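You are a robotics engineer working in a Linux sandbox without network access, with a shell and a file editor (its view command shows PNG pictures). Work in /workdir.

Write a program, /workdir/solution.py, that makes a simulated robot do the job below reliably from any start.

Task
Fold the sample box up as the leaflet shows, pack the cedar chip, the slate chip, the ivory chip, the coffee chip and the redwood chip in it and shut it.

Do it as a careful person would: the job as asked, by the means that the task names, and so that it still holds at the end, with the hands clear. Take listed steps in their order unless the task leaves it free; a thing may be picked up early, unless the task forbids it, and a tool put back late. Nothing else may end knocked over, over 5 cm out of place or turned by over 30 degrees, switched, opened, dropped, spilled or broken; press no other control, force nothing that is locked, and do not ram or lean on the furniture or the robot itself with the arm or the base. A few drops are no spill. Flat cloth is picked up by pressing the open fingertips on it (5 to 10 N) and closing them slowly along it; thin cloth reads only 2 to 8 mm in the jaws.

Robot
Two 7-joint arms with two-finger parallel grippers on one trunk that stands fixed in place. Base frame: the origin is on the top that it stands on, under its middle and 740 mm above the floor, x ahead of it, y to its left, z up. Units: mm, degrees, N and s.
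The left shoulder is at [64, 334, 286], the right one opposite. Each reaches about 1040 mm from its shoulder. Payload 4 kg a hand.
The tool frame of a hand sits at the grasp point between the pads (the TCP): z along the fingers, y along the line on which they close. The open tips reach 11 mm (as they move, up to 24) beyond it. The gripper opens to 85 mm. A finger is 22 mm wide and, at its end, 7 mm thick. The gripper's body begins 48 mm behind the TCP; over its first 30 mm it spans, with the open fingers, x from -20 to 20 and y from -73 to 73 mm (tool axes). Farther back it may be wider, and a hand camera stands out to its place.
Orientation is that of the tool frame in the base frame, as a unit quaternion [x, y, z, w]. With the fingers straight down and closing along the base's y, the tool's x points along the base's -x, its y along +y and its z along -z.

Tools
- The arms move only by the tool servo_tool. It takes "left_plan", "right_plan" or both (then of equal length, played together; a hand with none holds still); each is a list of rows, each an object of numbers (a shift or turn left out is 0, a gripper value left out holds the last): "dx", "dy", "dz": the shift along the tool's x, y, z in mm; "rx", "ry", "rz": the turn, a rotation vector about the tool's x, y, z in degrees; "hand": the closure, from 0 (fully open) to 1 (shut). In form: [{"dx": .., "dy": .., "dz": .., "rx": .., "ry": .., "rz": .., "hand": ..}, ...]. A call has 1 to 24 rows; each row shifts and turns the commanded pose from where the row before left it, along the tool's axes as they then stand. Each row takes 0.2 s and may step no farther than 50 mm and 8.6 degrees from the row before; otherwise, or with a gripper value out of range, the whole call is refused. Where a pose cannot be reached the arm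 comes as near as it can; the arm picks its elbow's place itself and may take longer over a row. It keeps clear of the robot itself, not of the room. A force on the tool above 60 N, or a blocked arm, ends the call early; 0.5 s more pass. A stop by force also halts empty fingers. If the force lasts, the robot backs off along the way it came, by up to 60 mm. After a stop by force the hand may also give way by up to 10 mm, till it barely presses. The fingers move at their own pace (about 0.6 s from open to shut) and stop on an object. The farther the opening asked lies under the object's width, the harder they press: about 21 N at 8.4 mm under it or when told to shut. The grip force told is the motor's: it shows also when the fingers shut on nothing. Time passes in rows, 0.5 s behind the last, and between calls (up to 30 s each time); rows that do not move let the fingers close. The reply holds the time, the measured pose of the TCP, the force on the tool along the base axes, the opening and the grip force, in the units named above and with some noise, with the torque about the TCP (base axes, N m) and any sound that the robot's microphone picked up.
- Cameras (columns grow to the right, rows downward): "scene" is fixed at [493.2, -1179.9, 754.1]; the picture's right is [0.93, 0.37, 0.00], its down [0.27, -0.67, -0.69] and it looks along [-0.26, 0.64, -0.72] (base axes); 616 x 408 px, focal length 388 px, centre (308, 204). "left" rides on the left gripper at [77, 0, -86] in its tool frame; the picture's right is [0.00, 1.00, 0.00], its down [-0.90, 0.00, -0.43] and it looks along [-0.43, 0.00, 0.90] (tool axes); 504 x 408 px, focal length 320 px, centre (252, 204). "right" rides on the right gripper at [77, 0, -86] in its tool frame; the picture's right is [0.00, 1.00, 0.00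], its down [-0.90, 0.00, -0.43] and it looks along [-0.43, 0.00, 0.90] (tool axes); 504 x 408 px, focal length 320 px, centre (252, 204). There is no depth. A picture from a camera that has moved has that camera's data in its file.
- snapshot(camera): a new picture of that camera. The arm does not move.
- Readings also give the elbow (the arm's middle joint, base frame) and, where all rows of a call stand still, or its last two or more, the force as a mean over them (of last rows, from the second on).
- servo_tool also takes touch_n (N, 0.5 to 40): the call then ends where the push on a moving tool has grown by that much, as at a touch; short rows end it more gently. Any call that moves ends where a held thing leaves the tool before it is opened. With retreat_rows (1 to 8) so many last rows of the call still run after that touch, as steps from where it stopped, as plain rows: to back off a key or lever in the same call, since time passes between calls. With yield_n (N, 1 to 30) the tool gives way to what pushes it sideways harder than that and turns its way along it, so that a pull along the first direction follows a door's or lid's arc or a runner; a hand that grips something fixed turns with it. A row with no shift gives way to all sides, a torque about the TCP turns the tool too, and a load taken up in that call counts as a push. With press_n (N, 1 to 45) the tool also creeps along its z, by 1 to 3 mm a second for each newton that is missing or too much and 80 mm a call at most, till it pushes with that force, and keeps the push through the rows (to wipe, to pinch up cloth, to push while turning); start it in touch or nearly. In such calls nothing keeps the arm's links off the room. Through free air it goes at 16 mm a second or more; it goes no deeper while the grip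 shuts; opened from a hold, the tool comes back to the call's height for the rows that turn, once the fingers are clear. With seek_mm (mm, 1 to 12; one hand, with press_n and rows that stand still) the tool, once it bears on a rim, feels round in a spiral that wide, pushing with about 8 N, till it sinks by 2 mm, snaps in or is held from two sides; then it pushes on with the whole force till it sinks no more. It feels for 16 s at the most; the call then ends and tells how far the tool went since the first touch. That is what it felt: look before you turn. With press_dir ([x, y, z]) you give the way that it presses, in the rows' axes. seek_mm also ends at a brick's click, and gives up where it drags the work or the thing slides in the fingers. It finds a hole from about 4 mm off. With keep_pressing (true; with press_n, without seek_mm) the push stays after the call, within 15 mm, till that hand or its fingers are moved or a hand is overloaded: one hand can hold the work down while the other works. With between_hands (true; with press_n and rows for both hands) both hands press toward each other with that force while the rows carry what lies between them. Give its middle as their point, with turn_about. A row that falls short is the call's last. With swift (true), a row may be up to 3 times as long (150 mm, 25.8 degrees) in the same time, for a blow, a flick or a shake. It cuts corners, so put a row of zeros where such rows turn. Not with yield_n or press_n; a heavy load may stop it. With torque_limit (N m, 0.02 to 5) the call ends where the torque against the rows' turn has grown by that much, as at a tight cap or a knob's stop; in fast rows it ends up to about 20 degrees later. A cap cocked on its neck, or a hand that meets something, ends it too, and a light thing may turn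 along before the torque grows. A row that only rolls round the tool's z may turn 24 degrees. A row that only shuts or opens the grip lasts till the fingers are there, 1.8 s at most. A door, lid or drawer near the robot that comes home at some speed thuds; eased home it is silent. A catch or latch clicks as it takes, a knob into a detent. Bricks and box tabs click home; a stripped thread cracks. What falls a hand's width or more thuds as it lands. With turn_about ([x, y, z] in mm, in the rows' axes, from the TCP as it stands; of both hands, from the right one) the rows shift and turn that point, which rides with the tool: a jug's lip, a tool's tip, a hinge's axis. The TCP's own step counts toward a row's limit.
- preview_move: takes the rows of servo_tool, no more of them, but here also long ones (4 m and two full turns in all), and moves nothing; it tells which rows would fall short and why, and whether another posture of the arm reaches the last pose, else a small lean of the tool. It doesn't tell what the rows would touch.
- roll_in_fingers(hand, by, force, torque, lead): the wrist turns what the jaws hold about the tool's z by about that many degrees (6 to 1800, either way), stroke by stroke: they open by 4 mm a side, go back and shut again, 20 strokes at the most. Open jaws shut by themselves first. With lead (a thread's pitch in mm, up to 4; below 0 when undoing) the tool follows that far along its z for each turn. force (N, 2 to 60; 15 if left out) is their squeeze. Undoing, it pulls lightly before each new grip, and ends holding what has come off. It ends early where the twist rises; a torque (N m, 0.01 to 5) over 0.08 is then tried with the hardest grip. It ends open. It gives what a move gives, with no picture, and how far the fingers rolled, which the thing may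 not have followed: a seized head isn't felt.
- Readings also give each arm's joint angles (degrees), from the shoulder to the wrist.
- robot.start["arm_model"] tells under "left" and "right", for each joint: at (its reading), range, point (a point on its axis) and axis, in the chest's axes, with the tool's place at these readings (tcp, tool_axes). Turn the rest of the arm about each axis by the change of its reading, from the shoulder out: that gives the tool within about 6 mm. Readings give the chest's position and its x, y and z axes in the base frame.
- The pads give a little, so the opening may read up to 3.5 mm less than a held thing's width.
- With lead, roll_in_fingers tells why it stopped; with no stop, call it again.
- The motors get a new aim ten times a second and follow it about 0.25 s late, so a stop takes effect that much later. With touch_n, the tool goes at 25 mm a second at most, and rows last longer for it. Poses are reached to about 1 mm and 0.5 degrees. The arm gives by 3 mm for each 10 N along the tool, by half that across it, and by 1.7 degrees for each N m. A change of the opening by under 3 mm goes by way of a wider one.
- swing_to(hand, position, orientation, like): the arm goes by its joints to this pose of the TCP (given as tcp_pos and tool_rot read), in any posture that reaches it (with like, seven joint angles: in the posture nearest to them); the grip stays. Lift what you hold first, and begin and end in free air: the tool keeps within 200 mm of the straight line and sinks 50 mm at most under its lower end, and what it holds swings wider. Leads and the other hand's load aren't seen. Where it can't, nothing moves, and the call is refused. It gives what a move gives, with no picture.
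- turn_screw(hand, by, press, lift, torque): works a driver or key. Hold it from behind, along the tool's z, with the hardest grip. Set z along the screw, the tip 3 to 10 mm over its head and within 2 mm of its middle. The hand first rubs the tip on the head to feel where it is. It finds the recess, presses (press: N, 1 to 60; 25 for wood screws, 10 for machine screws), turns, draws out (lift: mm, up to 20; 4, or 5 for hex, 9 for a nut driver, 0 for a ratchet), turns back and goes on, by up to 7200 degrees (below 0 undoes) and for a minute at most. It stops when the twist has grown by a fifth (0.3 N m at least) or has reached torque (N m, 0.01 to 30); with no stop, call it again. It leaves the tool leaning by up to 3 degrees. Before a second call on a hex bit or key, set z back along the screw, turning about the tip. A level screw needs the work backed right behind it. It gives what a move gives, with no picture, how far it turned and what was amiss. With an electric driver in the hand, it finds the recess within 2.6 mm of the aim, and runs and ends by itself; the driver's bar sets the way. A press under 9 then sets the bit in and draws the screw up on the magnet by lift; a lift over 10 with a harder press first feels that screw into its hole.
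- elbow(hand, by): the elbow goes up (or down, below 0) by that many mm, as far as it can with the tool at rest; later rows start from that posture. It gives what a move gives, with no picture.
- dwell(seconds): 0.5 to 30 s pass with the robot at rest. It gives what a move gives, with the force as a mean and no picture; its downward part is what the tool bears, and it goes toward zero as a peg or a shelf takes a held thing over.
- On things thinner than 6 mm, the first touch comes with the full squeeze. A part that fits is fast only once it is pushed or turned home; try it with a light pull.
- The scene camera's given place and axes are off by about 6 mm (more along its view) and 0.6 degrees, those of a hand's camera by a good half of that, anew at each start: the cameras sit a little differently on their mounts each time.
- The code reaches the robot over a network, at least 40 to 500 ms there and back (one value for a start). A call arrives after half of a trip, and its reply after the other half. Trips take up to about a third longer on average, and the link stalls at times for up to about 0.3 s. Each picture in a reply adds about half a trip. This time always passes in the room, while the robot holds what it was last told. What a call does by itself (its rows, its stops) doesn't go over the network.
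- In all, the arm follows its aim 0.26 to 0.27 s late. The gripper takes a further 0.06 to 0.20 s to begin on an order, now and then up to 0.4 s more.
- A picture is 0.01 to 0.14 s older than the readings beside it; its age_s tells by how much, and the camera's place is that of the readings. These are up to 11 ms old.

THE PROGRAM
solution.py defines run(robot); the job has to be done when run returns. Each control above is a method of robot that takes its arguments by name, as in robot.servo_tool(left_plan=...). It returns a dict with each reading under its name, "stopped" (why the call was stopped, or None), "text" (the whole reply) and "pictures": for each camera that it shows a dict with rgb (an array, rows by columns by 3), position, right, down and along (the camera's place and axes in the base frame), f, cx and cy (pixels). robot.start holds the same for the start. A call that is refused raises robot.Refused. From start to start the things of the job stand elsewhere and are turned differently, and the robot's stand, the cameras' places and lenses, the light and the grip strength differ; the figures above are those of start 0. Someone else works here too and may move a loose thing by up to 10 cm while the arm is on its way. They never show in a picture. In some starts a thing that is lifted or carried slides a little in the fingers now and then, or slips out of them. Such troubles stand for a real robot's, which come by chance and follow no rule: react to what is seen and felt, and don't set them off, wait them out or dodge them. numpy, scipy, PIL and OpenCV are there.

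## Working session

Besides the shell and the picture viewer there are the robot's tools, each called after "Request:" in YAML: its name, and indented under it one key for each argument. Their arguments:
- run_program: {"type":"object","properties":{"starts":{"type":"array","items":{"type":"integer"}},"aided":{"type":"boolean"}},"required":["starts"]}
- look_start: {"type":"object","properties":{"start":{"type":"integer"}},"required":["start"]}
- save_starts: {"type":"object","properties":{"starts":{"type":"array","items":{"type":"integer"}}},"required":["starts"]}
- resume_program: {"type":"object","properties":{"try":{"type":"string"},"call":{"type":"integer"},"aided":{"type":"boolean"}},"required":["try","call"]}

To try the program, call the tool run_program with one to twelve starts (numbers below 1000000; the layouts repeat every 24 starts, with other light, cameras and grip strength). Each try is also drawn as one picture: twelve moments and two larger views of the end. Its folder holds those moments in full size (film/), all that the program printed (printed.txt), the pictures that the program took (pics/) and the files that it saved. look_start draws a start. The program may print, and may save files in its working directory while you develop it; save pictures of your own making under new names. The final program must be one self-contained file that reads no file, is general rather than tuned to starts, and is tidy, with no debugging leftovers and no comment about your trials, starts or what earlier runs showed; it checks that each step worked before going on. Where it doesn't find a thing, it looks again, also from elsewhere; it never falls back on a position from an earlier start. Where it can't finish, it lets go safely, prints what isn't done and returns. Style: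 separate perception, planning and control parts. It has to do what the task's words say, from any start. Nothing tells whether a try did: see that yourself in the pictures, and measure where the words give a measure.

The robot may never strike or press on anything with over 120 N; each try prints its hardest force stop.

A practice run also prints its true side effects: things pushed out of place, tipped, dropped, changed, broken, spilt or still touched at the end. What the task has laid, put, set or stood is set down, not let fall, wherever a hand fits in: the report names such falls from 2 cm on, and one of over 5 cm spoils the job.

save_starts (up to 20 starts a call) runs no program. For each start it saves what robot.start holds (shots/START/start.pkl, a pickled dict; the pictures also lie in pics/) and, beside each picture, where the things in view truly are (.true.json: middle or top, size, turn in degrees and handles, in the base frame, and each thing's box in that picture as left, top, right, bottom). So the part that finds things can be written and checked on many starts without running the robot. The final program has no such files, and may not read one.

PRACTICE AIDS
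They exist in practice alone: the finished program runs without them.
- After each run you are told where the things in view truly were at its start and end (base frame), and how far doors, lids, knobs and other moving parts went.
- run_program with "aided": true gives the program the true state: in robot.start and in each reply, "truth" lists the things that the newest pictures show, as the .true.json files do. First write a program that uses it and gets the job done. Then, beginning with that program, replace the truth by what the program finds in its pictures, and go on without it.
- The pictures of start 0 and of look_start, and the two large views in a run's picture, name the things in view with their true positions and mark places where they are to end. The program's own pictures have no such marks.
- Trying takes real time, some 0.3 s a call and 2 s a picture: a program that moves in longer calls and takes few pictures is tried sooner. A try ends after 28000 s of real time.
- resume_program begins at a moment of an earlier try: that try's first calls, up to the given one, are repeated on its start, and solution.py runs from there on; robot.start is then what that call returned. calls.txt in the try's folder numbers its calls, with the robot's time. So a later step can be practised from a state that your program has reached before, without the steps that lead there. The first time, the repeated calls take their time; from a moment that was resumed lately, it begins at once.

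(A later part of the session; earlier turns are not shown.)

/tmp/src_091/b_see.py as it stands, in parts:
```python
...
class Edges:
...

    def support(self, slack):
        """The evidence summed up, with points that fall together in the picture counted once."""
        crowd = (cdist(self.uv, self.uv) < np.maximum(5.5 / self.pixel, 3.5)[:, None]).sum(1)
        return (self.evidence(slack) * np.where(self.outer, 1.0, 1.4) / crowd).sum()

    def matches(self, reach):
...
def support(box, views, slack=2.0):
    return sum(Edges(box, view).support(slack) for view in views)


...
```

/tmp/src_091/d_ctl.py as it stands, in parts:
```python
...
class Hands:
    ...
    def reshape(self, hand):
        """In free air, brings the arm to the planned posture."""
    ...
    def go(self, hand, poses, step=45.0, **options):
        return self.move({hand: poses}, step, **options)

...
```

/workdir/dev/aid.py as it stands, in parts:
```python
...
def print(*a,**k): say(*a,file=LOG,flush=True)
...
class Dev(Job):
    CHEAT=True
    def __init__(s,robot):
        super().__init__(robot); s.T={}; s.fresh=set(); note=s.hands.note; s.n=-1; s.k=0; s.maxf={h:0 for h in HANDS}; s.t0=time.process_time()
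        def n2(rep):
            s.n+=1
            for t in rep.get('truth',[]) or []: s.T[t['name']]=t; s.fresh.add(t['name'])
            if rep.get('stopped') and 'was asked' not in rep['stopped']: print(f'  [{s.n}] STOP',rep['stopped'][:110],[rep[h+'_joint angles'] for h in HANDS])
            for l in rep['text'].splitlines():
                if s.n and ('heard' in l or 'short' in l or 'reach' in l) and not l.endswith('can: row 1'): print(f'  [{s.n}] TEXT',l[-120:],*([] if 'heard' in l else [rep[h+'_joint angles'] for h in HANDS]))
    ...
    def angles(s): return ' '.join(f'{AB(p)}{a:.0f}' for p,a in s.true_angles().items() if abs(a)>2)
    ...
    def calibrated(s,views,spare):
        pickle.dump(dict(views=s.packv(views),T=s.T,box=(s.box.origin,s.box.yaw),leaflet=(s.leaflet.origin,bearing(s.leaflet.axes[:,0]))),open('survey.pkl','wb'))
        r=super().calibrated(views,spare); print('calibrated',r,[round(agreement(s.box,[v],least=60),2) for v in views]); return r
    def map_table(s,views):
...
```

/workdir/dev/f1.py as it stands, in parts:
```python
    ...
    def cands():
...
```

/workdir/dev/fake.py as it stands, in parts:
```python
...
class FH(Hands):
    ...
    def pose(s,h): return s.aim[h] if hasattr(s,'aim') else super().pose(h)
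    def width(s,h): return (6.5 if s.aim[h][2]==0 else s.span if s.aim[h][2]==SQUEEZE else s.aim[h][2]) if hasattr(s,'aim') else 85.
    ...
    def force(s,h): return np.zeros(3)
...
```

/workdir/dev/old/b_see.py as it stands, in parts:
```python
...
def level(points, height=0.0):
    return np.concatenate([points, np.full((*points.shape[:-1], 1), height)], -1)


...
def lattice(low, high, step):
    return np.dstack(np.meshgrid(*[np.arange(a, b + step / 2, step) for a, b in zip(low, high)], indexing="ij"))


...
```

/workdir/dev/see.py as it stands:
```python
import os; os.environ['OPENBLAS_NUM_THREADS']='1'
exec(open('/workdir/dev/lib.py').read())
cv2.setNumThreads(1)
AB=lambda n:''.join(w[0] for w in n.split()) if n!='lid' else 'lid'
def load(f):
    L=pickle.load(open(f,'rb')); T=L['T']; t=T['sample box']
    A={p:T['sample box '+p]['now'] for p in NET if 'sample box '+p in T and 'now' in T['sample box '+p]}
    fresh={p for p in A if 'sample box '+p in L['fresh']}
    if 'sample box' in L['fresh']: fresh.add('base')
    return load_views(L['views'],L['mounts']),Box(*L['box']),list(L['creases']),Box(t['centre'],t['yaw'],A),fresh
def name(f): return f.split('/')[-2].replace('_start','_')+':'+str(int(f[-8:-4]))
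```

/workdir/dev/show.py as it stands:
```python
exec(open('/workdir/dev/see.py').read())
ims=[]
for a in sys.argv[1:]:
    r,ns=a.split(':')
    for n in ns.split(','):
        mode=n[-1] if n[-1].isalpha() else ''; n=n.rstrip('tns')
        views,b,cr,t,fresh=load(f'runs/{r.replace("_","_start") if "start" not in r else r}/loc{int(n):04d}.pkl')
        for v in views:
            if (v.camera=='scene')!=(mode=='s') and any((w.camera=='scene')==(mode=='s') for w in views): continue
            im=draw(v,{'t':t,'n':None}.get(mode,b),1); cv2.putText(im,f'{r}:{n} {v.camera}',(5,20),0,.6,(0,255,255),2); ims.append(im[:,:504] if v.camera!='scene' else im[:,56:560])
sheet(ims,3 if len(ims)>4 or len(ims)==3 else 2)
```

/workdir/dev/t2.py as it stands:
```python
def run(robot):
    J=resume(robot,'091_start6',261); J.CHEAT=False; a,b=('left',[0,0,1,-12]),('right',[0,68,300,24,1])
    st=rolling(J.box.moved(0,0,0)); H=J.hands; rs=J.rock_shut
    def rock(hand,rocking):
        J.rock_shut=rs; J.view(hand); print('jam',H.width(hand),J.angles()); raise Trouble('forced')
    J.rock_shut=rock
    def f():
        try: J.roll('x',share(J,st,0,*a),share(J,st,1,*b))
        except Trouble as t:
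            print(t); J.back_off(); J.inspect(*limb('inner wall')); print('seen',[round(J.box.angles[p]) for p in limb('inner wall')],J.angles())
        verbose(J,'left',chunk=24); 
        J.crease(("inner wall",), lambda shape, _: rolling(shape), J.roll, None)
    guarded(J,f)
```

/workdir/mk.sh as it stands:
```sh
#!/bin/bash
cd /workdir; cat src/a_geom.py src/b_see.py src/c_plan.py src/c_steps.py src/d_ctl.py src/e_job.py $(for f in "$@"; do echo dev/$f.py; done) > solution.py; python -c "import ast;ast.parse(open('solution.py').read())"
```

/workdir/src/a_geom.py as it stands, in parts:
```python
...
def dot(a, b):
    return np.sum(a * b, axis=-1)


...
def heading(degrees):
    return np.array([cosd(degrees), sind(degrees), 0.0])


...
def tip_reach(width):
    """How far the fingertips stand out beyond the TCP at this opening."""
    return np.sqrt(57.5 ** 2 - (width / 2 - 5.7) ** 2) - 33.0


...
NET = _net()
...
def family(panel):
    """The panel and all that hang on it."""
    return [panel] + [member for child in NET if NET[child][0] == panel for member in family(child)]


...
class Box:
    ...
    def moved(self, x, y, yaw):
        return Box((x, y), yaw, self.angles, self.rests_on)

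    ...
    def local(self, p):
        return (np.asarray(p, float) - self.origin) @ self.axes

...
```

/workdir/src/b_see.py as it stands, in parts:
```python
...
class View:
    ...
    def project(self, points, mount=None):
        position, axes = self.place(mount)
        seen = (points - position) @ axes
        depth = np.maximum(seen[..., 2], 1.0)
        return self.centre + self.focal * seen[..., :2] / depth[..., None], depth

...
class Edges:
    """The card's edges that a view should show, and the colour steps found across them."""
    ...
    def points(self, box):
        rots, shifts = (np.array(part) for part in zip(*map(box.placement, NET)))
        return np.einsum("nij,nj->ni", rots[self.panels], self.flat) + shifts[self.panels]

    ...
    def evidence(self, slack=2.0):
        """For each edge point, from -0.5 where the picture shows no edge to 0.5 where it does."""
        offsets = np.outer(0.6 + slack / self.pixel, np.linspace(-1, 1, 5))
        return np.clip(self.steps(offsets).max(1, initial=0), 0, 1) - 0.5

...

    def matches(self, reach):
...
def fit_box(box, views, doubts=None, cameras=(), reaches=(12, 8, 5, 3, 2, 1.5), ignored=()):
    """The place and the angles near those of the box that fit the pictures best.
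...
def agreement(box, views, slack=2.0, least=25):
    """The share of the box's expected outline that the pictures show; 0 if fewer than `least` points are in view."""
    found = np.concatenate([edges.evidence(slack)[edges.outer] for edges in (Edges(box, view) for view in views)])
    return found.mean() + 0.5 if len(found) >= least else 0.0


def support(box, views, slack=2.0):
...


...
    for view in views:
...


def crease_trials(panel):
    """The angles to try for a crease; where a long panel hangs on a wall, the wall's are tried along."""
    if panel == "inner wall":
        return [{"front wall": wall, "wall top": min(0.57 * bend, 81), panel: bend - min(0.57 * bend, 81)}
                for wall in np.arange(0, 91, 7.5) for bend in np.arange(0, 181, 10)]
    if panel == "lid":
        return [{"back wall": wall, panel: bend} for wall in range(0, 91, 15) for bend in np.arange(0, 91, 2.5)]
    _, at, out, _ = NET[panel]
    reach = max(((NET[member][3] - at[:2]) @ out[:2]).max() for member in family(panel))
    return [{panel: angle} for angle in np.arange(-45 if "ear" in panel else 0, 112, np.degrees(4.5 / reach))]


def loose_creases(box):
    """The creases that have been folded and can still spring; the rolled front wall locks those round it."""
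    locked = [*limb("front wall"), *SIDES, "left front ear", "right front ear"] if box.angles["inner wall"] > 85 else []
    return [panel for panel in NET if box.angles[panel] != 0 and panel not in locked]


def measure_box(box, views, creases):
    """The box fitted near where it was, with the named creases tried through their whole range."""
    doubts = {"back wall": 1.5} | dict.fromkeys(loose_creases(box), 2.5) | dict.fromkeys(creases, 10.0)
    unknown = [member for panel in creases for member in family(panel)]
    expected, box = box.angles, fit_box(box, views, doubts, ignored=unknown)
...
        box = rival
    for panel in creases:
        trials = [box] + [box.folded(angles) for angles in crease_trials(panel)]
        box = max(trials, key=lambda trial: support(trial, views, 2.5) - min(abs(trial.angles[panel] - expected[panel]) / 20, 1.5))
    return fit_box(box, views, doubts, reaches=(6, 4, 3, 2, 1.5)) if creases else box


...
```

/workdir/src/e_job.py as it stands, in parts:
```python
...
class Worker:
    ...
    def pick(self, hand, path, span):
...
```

```bash
cd /workdir; python - <<'E'
p='src/b_see.py'; t=open(p).read()
t=t.replace('''def crease_trials(panel):''','''def shifted_box(box, views, ignored):
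    """The box shifted by some 4 to 14 mm, to where most of its edges fall on steps in the pictures."""
    shifts, scores = lattice((-10, -10), (10, 10), 2).reshape(-1, 2), 0.0
    shifts = shifts[np.linalg.norm(shifts, axis=1) > 3]
    for view in views:
        edges = Edges(box, view)
        uv = view.project(edges.points(box)[:, None] + level(shifts))[0]
        steps = edges.steps(dot(uv - edges.uv[:, None], edges.normals[:, None]))
        scores = scores + (edges.weights() * ~np.isin(list(NET), ignored)[edges.panels]) @ np.clip(steps, 0, 1)
    return box.moved(*box.origin[:2] + shifts[scores.argmax()], box.yaw)


def crease_trials(panel):''')
t=t.replace('''    def support(self, slack):
        """The evidence summed up, with points that fall together in the picture counted once."""
        crowd = (cdist(self.uv, self.uv) < np.maximum(5.5 / self.pixel, 3.5)[:, None]).sum(1)
        return (self.evidence(slack) * np.where(self.outer, 1.0, 1.4) / crowd).sum()
''','''    def weights(self):
        """How much each edge point counts; points that fall together in the picture count once."""
        return np.where(self.outer, 1.0, 1.4) / (cdist(self.uv, self.uv) < np.maximum(5.5 / self.pixel, 3.5)[:, None]).sum(1)
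''')
t=t.replace('''    return sum(Edges(box, view).support(slack) for view in views)
''','''    return sum(edges.evidence(slack) @ edges.weights() for edges in (Edges(box, view) for view in views))
''')
t=t.replace('''    expected, box = box.angles, fit_box(box, views, doubts, ignored=unknown)
''','''    expected, box = box.angles, fit_box(box, views, doubts, ignored=unknown)
    rival = fit_box(shifted_box(box, views, unknown), views, doubts, reaches=(3, 2, 1.5), ignored=unknown)
    if support(rival, views, 1.0) > support(box, views, 1.0) + 3:
        box = rival
''')
open(p,'w').write(t)
E
time python dev/evalsee.py '091_start*' > /tmp/e1.txt; tail -1 /tmp/e1.txt; wc -l /tmp/e1.txt; awk '{e=substr($3,2); if (e+0>3.5) print}' /tmp/e1.txt | cut -c1-120
```

```text
433 [[0.27, 0.02, 0.83, 0.15], [1.02, 0.28, 0.95, 0.19], [2.79, 0.61, 1.0, 3.03]] cpu 288
38 /tmp/e1.txt
091_17:255 sl e7.5 y-0.5 sh0.82 moved 1 {}
091_17:431 sl e3.8 y0.3 sh1.00 moved 1 {}
091_17:451 sl e3.8 y0.6 sh0.99 moved 1 {}
091_17:456 sl e5.4 y0.6 sh0.91 moved 1 {}
091_17:463 sl e4.0 y0.2 sh0.93 moved 0 {}
091_17:554 sl e5.5 y-0.0 sh0.90 moved 6 {}
091_17:582 sl e6.1 y0.1 sh0.89 moved 6 {}
091_17:652 sl e6.2 y-0.4 sh0.94 moved 7 {'rlw': (75, 82, 60)}
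091_6:278 sl e9.1 y-0.4 sh0.33 moved 2 {'fw': (90, 90, 51), 'wt': (80, 80, 53), 'iw': (100, 100, 63)}
091_6:282 sl e27.3 y-0.2 sh0.84 moved 0 {'fw': (90, 90, 51), 'wt': (80, 80, 53), 'iw': (100, 100, 63)}
091_6:292 ls e43.0 y0.6 sh0.78 moved 35 fw wt iw {'fw': (90, 73, 17), 'iw': (100, 70, 63)}
091_9:312 sr e3.6 y0.4 sh0.86 moved 2 {}
real	2m33.642s
user	4m59.469s
sys	0m3.408s
```

```bash
cd /workdir; python dev/show.py 091_17:255t,255s,554t,582t,652t,652s 2>&1 | tail -3
```

```text
(no output)
```

View /workdir/pics/a.png

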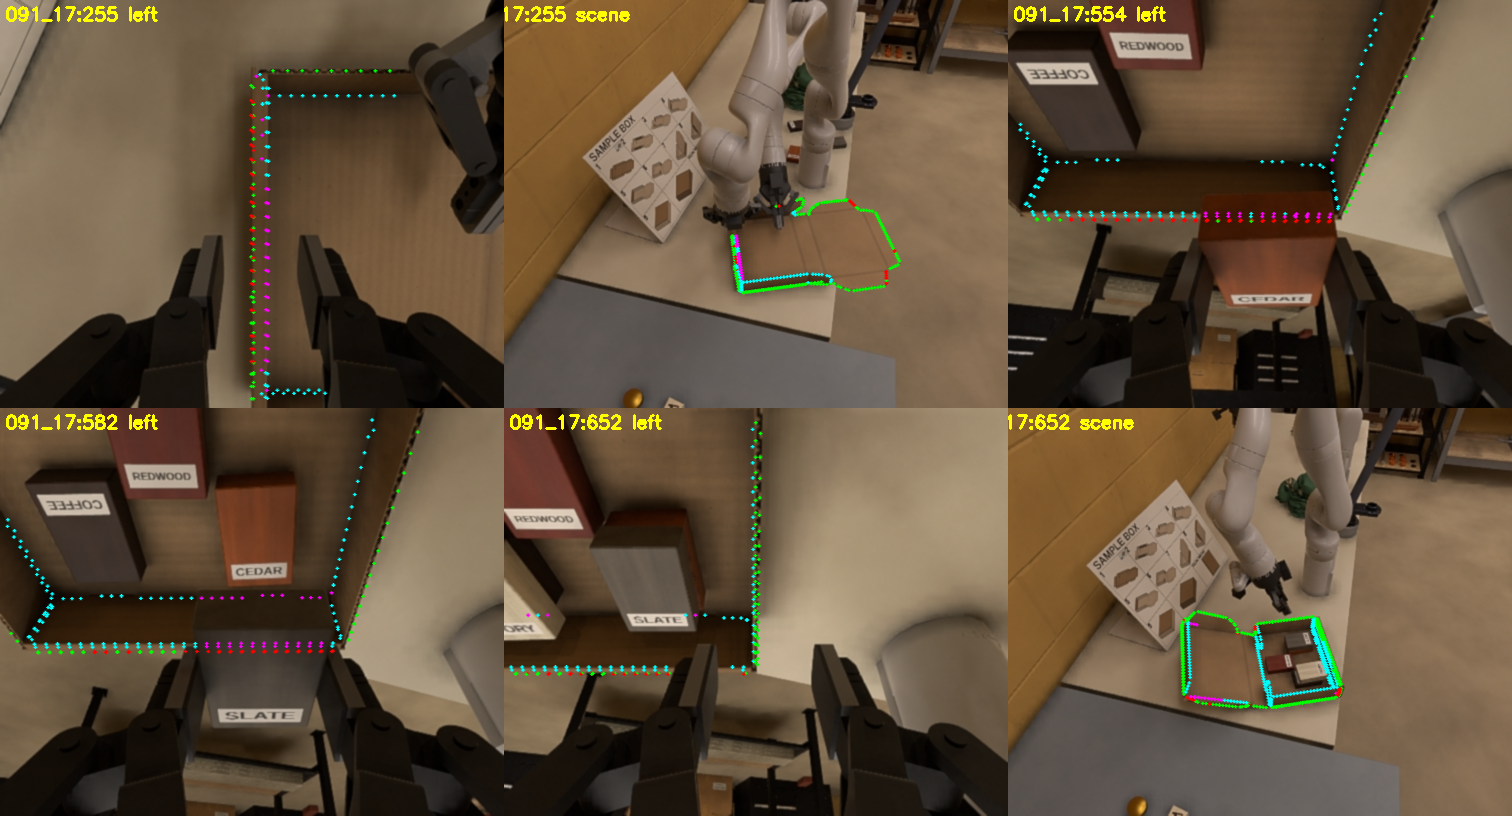

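```bash
cd /workdir; cat > dev/cands.py <<'E'
exec(open('/workdir/dev/see.py').read())
def one(f):
    views,b,cr,t,fresh=load(f)
    if b.rests_on!='base' or 'base' not in fresh: return None
    if any(abs(b.angles[c]-t.angles[c])>25 for c in fresh if c in b.angles and c!='base' and c not in cr): return None
    doubts = {"back wall": 1.5} | dict.fromkeys(loose_creases(b), 2.5) | dict.fromkeys(cr, 10.0)
    unknown = [m for p in cr for m in family(p)]; out=[]
    r=np.random.default_rng(int(f[-8:-4]))
    for sh in (0,7):
        d=heading(r.uniform(0,360))*sh; p=b.moved(*(b.origin+d)[:2],b.yaw)
        fine=fit_box(p,views,doubts,reaches=(2.5,2,1.5),ignored=unknown); coarse=fit_box(p,views,doubts,ignored=unknown)
        riv=fit_box(shifted_box(coarse,views,unknown),views,doubts,reaches=(3,2,1.5),ignored=unknown)
        out.append([(np.linalg.norm(c.origin-t.origin),support(c,views,1.0),support(c,views,.3),np.linalg.norm(c.origin-p.origin)) for c in (fine,coarse,riv)])
    return name(f),np.array(out)
from multiprocessing import Pool
fs=sorted(glob.glob('runs/091_start*/loc*.pkl')+glob.glob('runs/086_start*/loc*.pkl'))
pickle.dump([r for r in Pool(2).map(one,fs,1) if r],open('/tmp/cands.pkl','wb'))
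E
time python dev/cands.py; cat > /tmp/rule.py <<'E'
import pickle,numpy as np
R=pickle.load(open('/tmp/cands.pkl','rb')); A=np.array([a for n,a in R]); print(A.shape)
def show(tag,pick):
    e=np.take_along_axis(A[...,0],pick[...,None],-1)[...,0]
    print(tag,*['| mean %.2f >3:%d >4.5:%d >10:%d'%(e[:,k].mean(),(e[:,k]>3).sum(),(e[:,k]>4.5).sum(),(e[:,k]>10).sum()) for k in (0,1)])
for k in range(3): show(f'only{k}',np.full(A.shape[:2],k))
show('oracle',A[...,0].argmin(-1))
for col in (1,2):
  for b in ((0,0,0),(0,3,0),(3,0,0),(6,0,0),(6,3,0),(10,3,0),(10,6,0),(10,10,0)): show(f'{col} {b}',(A[...,col]+b).argmax(-1))
  for w in (.5,1,2): show(f'{col} dist{w}',(A[...,col]-w*np.minimum(A[...,3],8)).argmax(-1))
E
python /tmp/rule.py
```

```text
(736, 2, 3, 4)
only0 | mean 2.19 >3:45 >4.5:41 >10:23 | mean 2.86 >3:144 >4.5:80 >10:25
only1 | mean 1.88 >3:44 >4.5:30 >10:10 | mean 2.09 >3:52 >4.5:37 >10:12
only2 | mean 1.87 >3:49 >4.5:27 >10:11 | mean 2.04 >3:53 >4.5:31 >10:11
oracle | mean 1.46 >3:12 >4.5:11 >10:10 | mean 1.57 >3:16 >4.5:14 >10:11
1 (0, 0, 0) | mean 1.65 >3:21 >4.5:13 >10:10 | mean 1.84 >3:25 >4.5:17 >10:11
1 (0, 3, 0) | mean 1.71 >3:27 >4.5:14 >10:10 | mean 1.87 >3:28 >4.5:17 >10:11
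1 (3, 0, 0) | mean 1.66 >3:19 >4.5:14 >10:10 | mean 1.90 >3:37 >4.5:17 >10:11
1 (6, 0, 0) | mean 1.65 >3:18 >4.5:13 >10:10 | mean 1.95 >3:45 >4.5:17 >10:11
1 (6, 3, 0) | mean 1.68 >3:18 >4.5:13 >10:10 | mean 1.93 >3:42 >4.5:17 >10:11
1 (10, 3, 0) | mean 1.68 >3:18 >4.5:13 >10:10 | mean 1.99 >3:52 >4.5:17 >10:11
1 (10, 6, 0) | mean 1.68 >3:18 >4.5:13 >10:10 | mean 1.95 >3:46 >4.5:17 >10:11
1 (10, 10, 0) | mean 1.71 >3:20 >4.5:13 >10:10 | mean 1.87 >3:27 >4.5:16 >10:11
1 dist0.5 | mean 1.67 >3:20 >4.5:14 >10:10 | mean 1.85 >3:27 >4.5:17 >10:11
1 dist1 | mean 1.67 >3:19 >4.5:14 >10:10 | mean 1.88 >3:35 >4.5:17 >10:11
1 dist2 | mean 1.66 >3:17 >4.5:13 >10:10 | mean 1.91 >3:43 >4.5:17 >10:11
2 (0, 0, 0) | mean 1.67 >3:18 >4.5:12 >10:10 | mean 1.88 >3:23 >4.5:17 >10:11
2 (0, 3, 0) | mean 1.68 >3:20 >4.5:11 >10:10 | mean 1.85 >3:24 >4.5:16 >10:11
2 (3, 0, 0) | mean 1.65 >3:15 >4.5:11 >10:10 | mean 1.91 >3:27 >4.5:16 >10:11
2 (6, 0, 0) | mean 1.66 >3:16 >4.5:12 >10:10 | mean 1.96 >3:37 >4.5:17 >10:11
2 (6, 3, 0) | mean 1.67 >3:16 >4.5:12 >10:10 | mean 1.88 >3:29 >4.5:15 >10:11
2 (10, 3, 0) | mean 1.67 >3:16 >4.5:12 >10:10 | mean 1.95 >3:44 >4.5:17 >10:11
2 (10, 6, 0) | mean 1.67 >3:17 >4.5:12 >10:10 | mean 1.92 >3:39 >4.5:17 >10:11
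2 (10, 10, 0) | mean 1.67 >3:19 >4.5:12 >10:10 | mean 1.88 >3:29 >4.5:16 >10:11
2 dist0.5 | mean 1.66 >3:16 >4.5:11 >10:10 | mean 1.88 >3:23 >4.5:17 >10:11
2 dist1 | mean 1.66 >3:16 >4.5:11 >10:10 | mean 1.90 >3:25 >4.5:17 >10:11
2 dist2 | mean 1.65 >3:16 >4.5:12 >10:10 | mean 1.93 >3:32 >4.5:18 >10:11
real	3m5.721s
user	6m1.108s
sys	0m5.369s
```

```bash
cd /workdir; python - <<'E'
p='src/b_see.py'; t=open(p).read()
i=t.index('    expected, box = box.angles, fit_box'); j=t.index('    for panel in creases:\n        trials')
t=t[:i]+'''    expected, place, wide = box.angles, box.origin, fit_box(box, views, doubts, ignored=unknown)
    fits = [wide] + [fit_box(near, views, doubts, reaches=(2.5, 2, 1.5), ignored=unknown)
                     for near in (box, shifted_box(wide, views, unknown))]
    box = max(fits, key=lambda fit: support(fit, views, 0.3) - 0.5 * min(np.linalg.norm(fit.origin - place), 8))
'''+t[j:]
t=t.replace("shifts, scores = lattice((-10, -10), (10, 10), 2).reshape(-1, 2), 0.0\n    shifts = shifts[np.linalg.norm(shifts, axis=1) > 3]\n","shifts = lattice((-10, -10), (10, 10), 2).reshape(-1, 2)\n    shifts, scores = shifts[np.linalg.norm(shifts, axis=1) > 3], 0.0\n")
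open(p,'w').write(t)
p='dev/aid.py'; t=open(p).read()
t=t.replace("    CHEAT=True","    CHEAT=False")
t=t.replace("print('calibrated',r,[round(agreement(s.box,[v],least=60),2) for v in views])","print('calibrated',r,[round(float(agreement(s.box,[v],least=60)),2) for v in views])")
t+='''
_close=Dev.close_lid
def close_verbose(J,lid,worker):
    H=J.hands; go=H.go; h=worker.hand
    def g(hand,poses,step=45.,**o):
        r=go(hand,poses,step,**o); J.view('scene')
        print(f'   [{J.n}]',J.box.local(H.pose(h)[0]+H.pose(h)[1][:,2]*tip_reach(H.width(h))),'w%.1f'%H.width(h),H.force(h)@J.box.axes,r,*[a for a in J.angles().split() if a[:2] in ('bw','li','lf','wt') and a[:3]!='lfe'])
        return r
    H.go=g
    try: _close(J,lid,worker)
    finally: H.go=go
Dev.close_lid=close_verbose
'''
open(p,'w').write(t)
E
sed -i 's/"clinch"[, ]*//; s/press_lid/close_lid/' dev/fake.py; cat dev/fake.py | head -60; python dev/evalsee.py 091_start17 | tail -8 | cut -c1-150
```

```text
import os; os.environ['OPENBLAS_NUM_THREADS']='1'
exec(open('/workdir/dev/lib.py').read())
for _f in ('d_ctl','e_job'): exec(compile(open(f'/workdir/src/{_f}.py').read(),_f,'exec'))
ROOMS=pickle.load(open('/workdir/dev/rooms.pkl','rb'))
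fit_chip=lambda v,c:(c,1.)
class FR:
    def __init__(s,k): s.start=start(k)
class FH(Hands):
    w=None
    def settle(s,h): pass
    def body(s,h): return s.arms[h].spheres(*s.aim[h])
    def move(s,paths,step=45,holding=False,**o):
        for h,p in paths.items(): s.aim[h]=p[-1]
    def pose(s,h): return s.aim[h] if hasattr(s,'aim') else super().pose(h)
    def width(s,h): return (6.5 if s.aim[h][2]==0 else s.span if s.aim[h][2]==SQUEEZE else s.aim[h][2]) if hasattr(s,'aim') else 85.
    def holds(s,h): return s.aim[h][2]==SQUEEZE
    def dwell(s,t): pass
    def force(s,h): return np.zeros(3)
    def resync(s,h): pass
class Fake(Job):
    def __init__(s,k):
        r=FR(k); super().__init__(r); s.hands=FH(r,s.planner); s.k=k; s.t=time.time(); s.log=[]; s.legs=0; s.hist=[]; s.aside=0; s.costs=[]
    def view(s,c,p=None): return True
    def locate(s,views,creases=()): return True
    def do(s):
        for f in s.stages().values(): f()
    def lift_edge(s,*a): pass
    def rock_shut(s,*a): return True
    def pick(s,h,p,span): s.hands.span=span; super().pick(h,p,span)
    def set_aside(s,c,b):
        old=list(s.planner.chips); super().set_aside(c,b); s.log.append('   aside '+str([c.centre[:2] for c in s.planner.chips if c not in old])); s.aside+=sum(c not in old for c in s.planner.chips)
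    def survey(s):
        R=ROOMS[s.k]; s.box=Box(*R['box']); g=lattice((-140,-140,0),(140,140,140),10).reshape(-1,3)
        s.planner.room=Room(s.planner.feet,Leaflet(*R['leaf']),Table(*R['table']),g[np.linalg.norm(g/[120,120,130],axis=1)<1]+[*R['shirt'],0]); s.planner.chips=[Chip(*c) for c in R['chips']]
        while len(s.planner.chips)<5: s.planner.chips.append(Chip((50,-190,10),0))
    def slide(s,grip,places):
        s.legs+=1; s.hist.append(s.box); s.log.append(f'   {grip.hand[0]}{(grip.part.panel or "drag")[0]}>{places[-1].round().astype(int)}'); super().slide(grip,places)
    def arrange(s,steps,**k):
        key,shares=super().arrange(steps,**k); c=s.planner.assign(steps[key],s.box)[0]
        s.costs.append((round(c),''.join(w[0] for w in key.split()) if isinstance(key,str) else 'chip')); s.log.append(f'{key if isinstance(key,str) else "chip"} {c:.0f} {[(x.hand[0],x.variant.astype(int).tolist()) for x in shares]} t={time.time()-s.t:.0f}'); return key,shares
def one(k):
    import io,contextlib,traceback
    J=Fake(k); out=io.StringIO(); res='ok'
    with contextlib.redirect_stdout(out):
        import signal; signal.signal(signal.SIGALRM,lambda *a:1/0); signal.alarm(200)
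        try: J.do()
        except Trouble as e: res='FAIL '+str(e)
        except Exception: res=" | ".join(traceback.format_exc().splitlines()[-3:])
    cv2.imwrite(f'/tmp/fake{k}.png',plan_map(J.planner,J.box,k,J.hist))
    open(f'/tmp/fake{k}.txt','w').write('\n'.join(J.log)+'\n'+out.getvalue())
    print(k,res,'legs',J.legs,'aside',J.aside,'worst',sorted(J.costs)[-3:],'t %.0f'%(time.time()-J.t),'notes',len(out.getvalue().splitlines()),flush=True)
if __name__=='__main__':
    from multiprocessing import Pool
    ks=[int(a) for a in sys.argv[1:]] or range(24)
    Pool(2).map(one,ks,1)
091_17:762 rs e0.3 y-0.2 sh0.98 moved 1 bw lid lf rlw llw {'wt': (82, 82, 95), 'iw': (98, 98, 84), 'lf': (84, 84, 92), 'llw': (88, 99, 88)}
091_17:782 sr e1.5 y0.4 sh1.00 moved 1 {'wt': (82, 82, 95), 'iw': (98, 98, 84), 'rlw': (102, 102, 88)}
091_17:793 rs e1.0 y-0.4 sh0.98 moved 4 lid {'wt': (82, 82, 95), 'iw': (98, 98, 84), 'rlw': (102, 102, 88)}
091_17:775 rs e0.7 y0.3 sh0.98 moved 1 bw lid lf rlw llw {'wt': (82, 82, 95), 'iw': (98, 98, 84), 'lf': (84, 86, 92), 'rlw': (99, 100, 88), 'llw': (93
091_17:801 sr e1.1 y-0.4 sh0.99 moved 0 {'wt': (82, 82, 95), 'iw': (98, 98, 84)}
091_17:808 rs e0.6 y-0.1 sh0.99 moved 2 lid {'wt': (82, 82, 95), 'iw': (98, 98, 84)}
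091_17:796 rs e0.8 y-0.4 sh0.98 moved 1 bw lid lf rlw llw {'wt': (82, 82, 95), 'iw': (98, 98, 84), 'lf': (85, 86, 92), 'rlw': (102, 99, 88), 'llw': (7
99 [[0.36, 0.06, 0.87, 0.18], [1.33, 0.3, 0.97, 0.21], [2.89, 0.68, 1.0, 3.71]] cpu 71
```

```bash
cd /workdir; sed -i 's/    def rock_shut(s,\*a): return True/    def rock_shut(s,*a): s.hands.clicks=2/' dev/fake.py; time python dev/fake.py 2>&1 | cut -c1-170; ./mk.sh aid
```

```text
0 ok legs 11 aside 0 worst [(32, 'ls'), (33, 'rs'), (34, 'iw')] t 41 notes 0
1 ok legs 10 aside 4 worst [(29, 'lfe'), (29, 'rs'), (37, 'ls')] t 60 notes 0
2 ok legs 12 aside 0 worst [(26, 'rfe'), (28, 'iw'), (38, 'ls')] t 46 notes 0
3 ok legs 11 aside 0 worst [(35, 'iw'), (42, 'rs'), (53, 'ls')] t 39 notes 0
5 ok legs 10 aside 0 worst [(26, 'rs'), (29, 'rfe'), (34, 'ls')] t 35 notes 0
4 ok legs 14 aside 4 worst [(44, 'lfe'), (53, 'ls'), (63, 'rs')] t 76 notes 0
6 ok legs 10 aside 0 worst [(20, 'rs'), (22, 'rfe'), (32, 'ls')] t 35 notes 0
7 ok legs 10 aside 0 worst [(27, 'iw'), (29, 'rfe'), (40, 'ls')] t 43 notes 0
8 ok legs 12 aside 0 worst [(27, 'rfe'), (38, 'iw'), (61, 'ls')] t 41 notes 0
10 ok legs 12 aside 0 worst [(27, 'ls'), (33, 'iw'), (36, 'rs')] t 39 notes 0
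9 ok legs 13 aside 3 worst [(16, 'chip'), (18, 'ls'), (20, 'rs')] t 52 notes 0
11 ok legs 11 aside 0 worst [(26, 'ls'), (26, 'rs'), (27, 'rbe')] t 40 notes 0
12 ok legs 11 aside 3 worst [(25, 'rs'), (29, 'ls'), (31, 'rfe')] t 60 notes 0
13 ok legs 10 aside 0 worst [(20, 'chip'), (30, 'ls'), (52, 'rs')] t 36 notes 0
14 ok legs 9 aside 0 worst [(17, 'l'), (20, 'rlw'), (24, 'ls')] t 32 notes 0
15 ok legs 11 aside 3 worst [(29, 'iw'), (37, 'rs'), (38, 'ls')] t 69 notes 0
16 ok legs 9 aside 3 worst [(16, 'ls'), (21, 'rbe'), (37, 'rs')] t 48 notes 0
17 ok legs 14 aside 0 worst [(43, 'lfe'), (43, 'rs'), (49, 'ls')] t 46 notes 0
18 ok legs 10 aside 5 worst [(27, 'rfe'), (32, 'iw'), (55, 'ls')] t 71 notes 0
19 ok legs 8 aside 0 worst [(27, 'ls'), (40, 'iw'), (49, 'rs')] t 37 notes 0
20 ok legs 10 aside 0 worst [(27, 'lbe'), (31, 'iw'), (40, 'ls')] t 39 notes 0
21 ok legs 11 aside 0 worst [(23, 'ls'), (27, 'rbe'), (60, 'rs')] t 37 notes 0
22 ok legs 10 aside 0 worst [(15, 'ls'), (20, 'lbe'), (24, 'rs')] t 40 notes 0
23 ok legs 12 aside 0 worst [(28, 'rs'), (33, 'ls'), (40, 'iw')] t 46 notes 0
real	9m19.759s
user	17m7.722s
sys	0m58.530s
```

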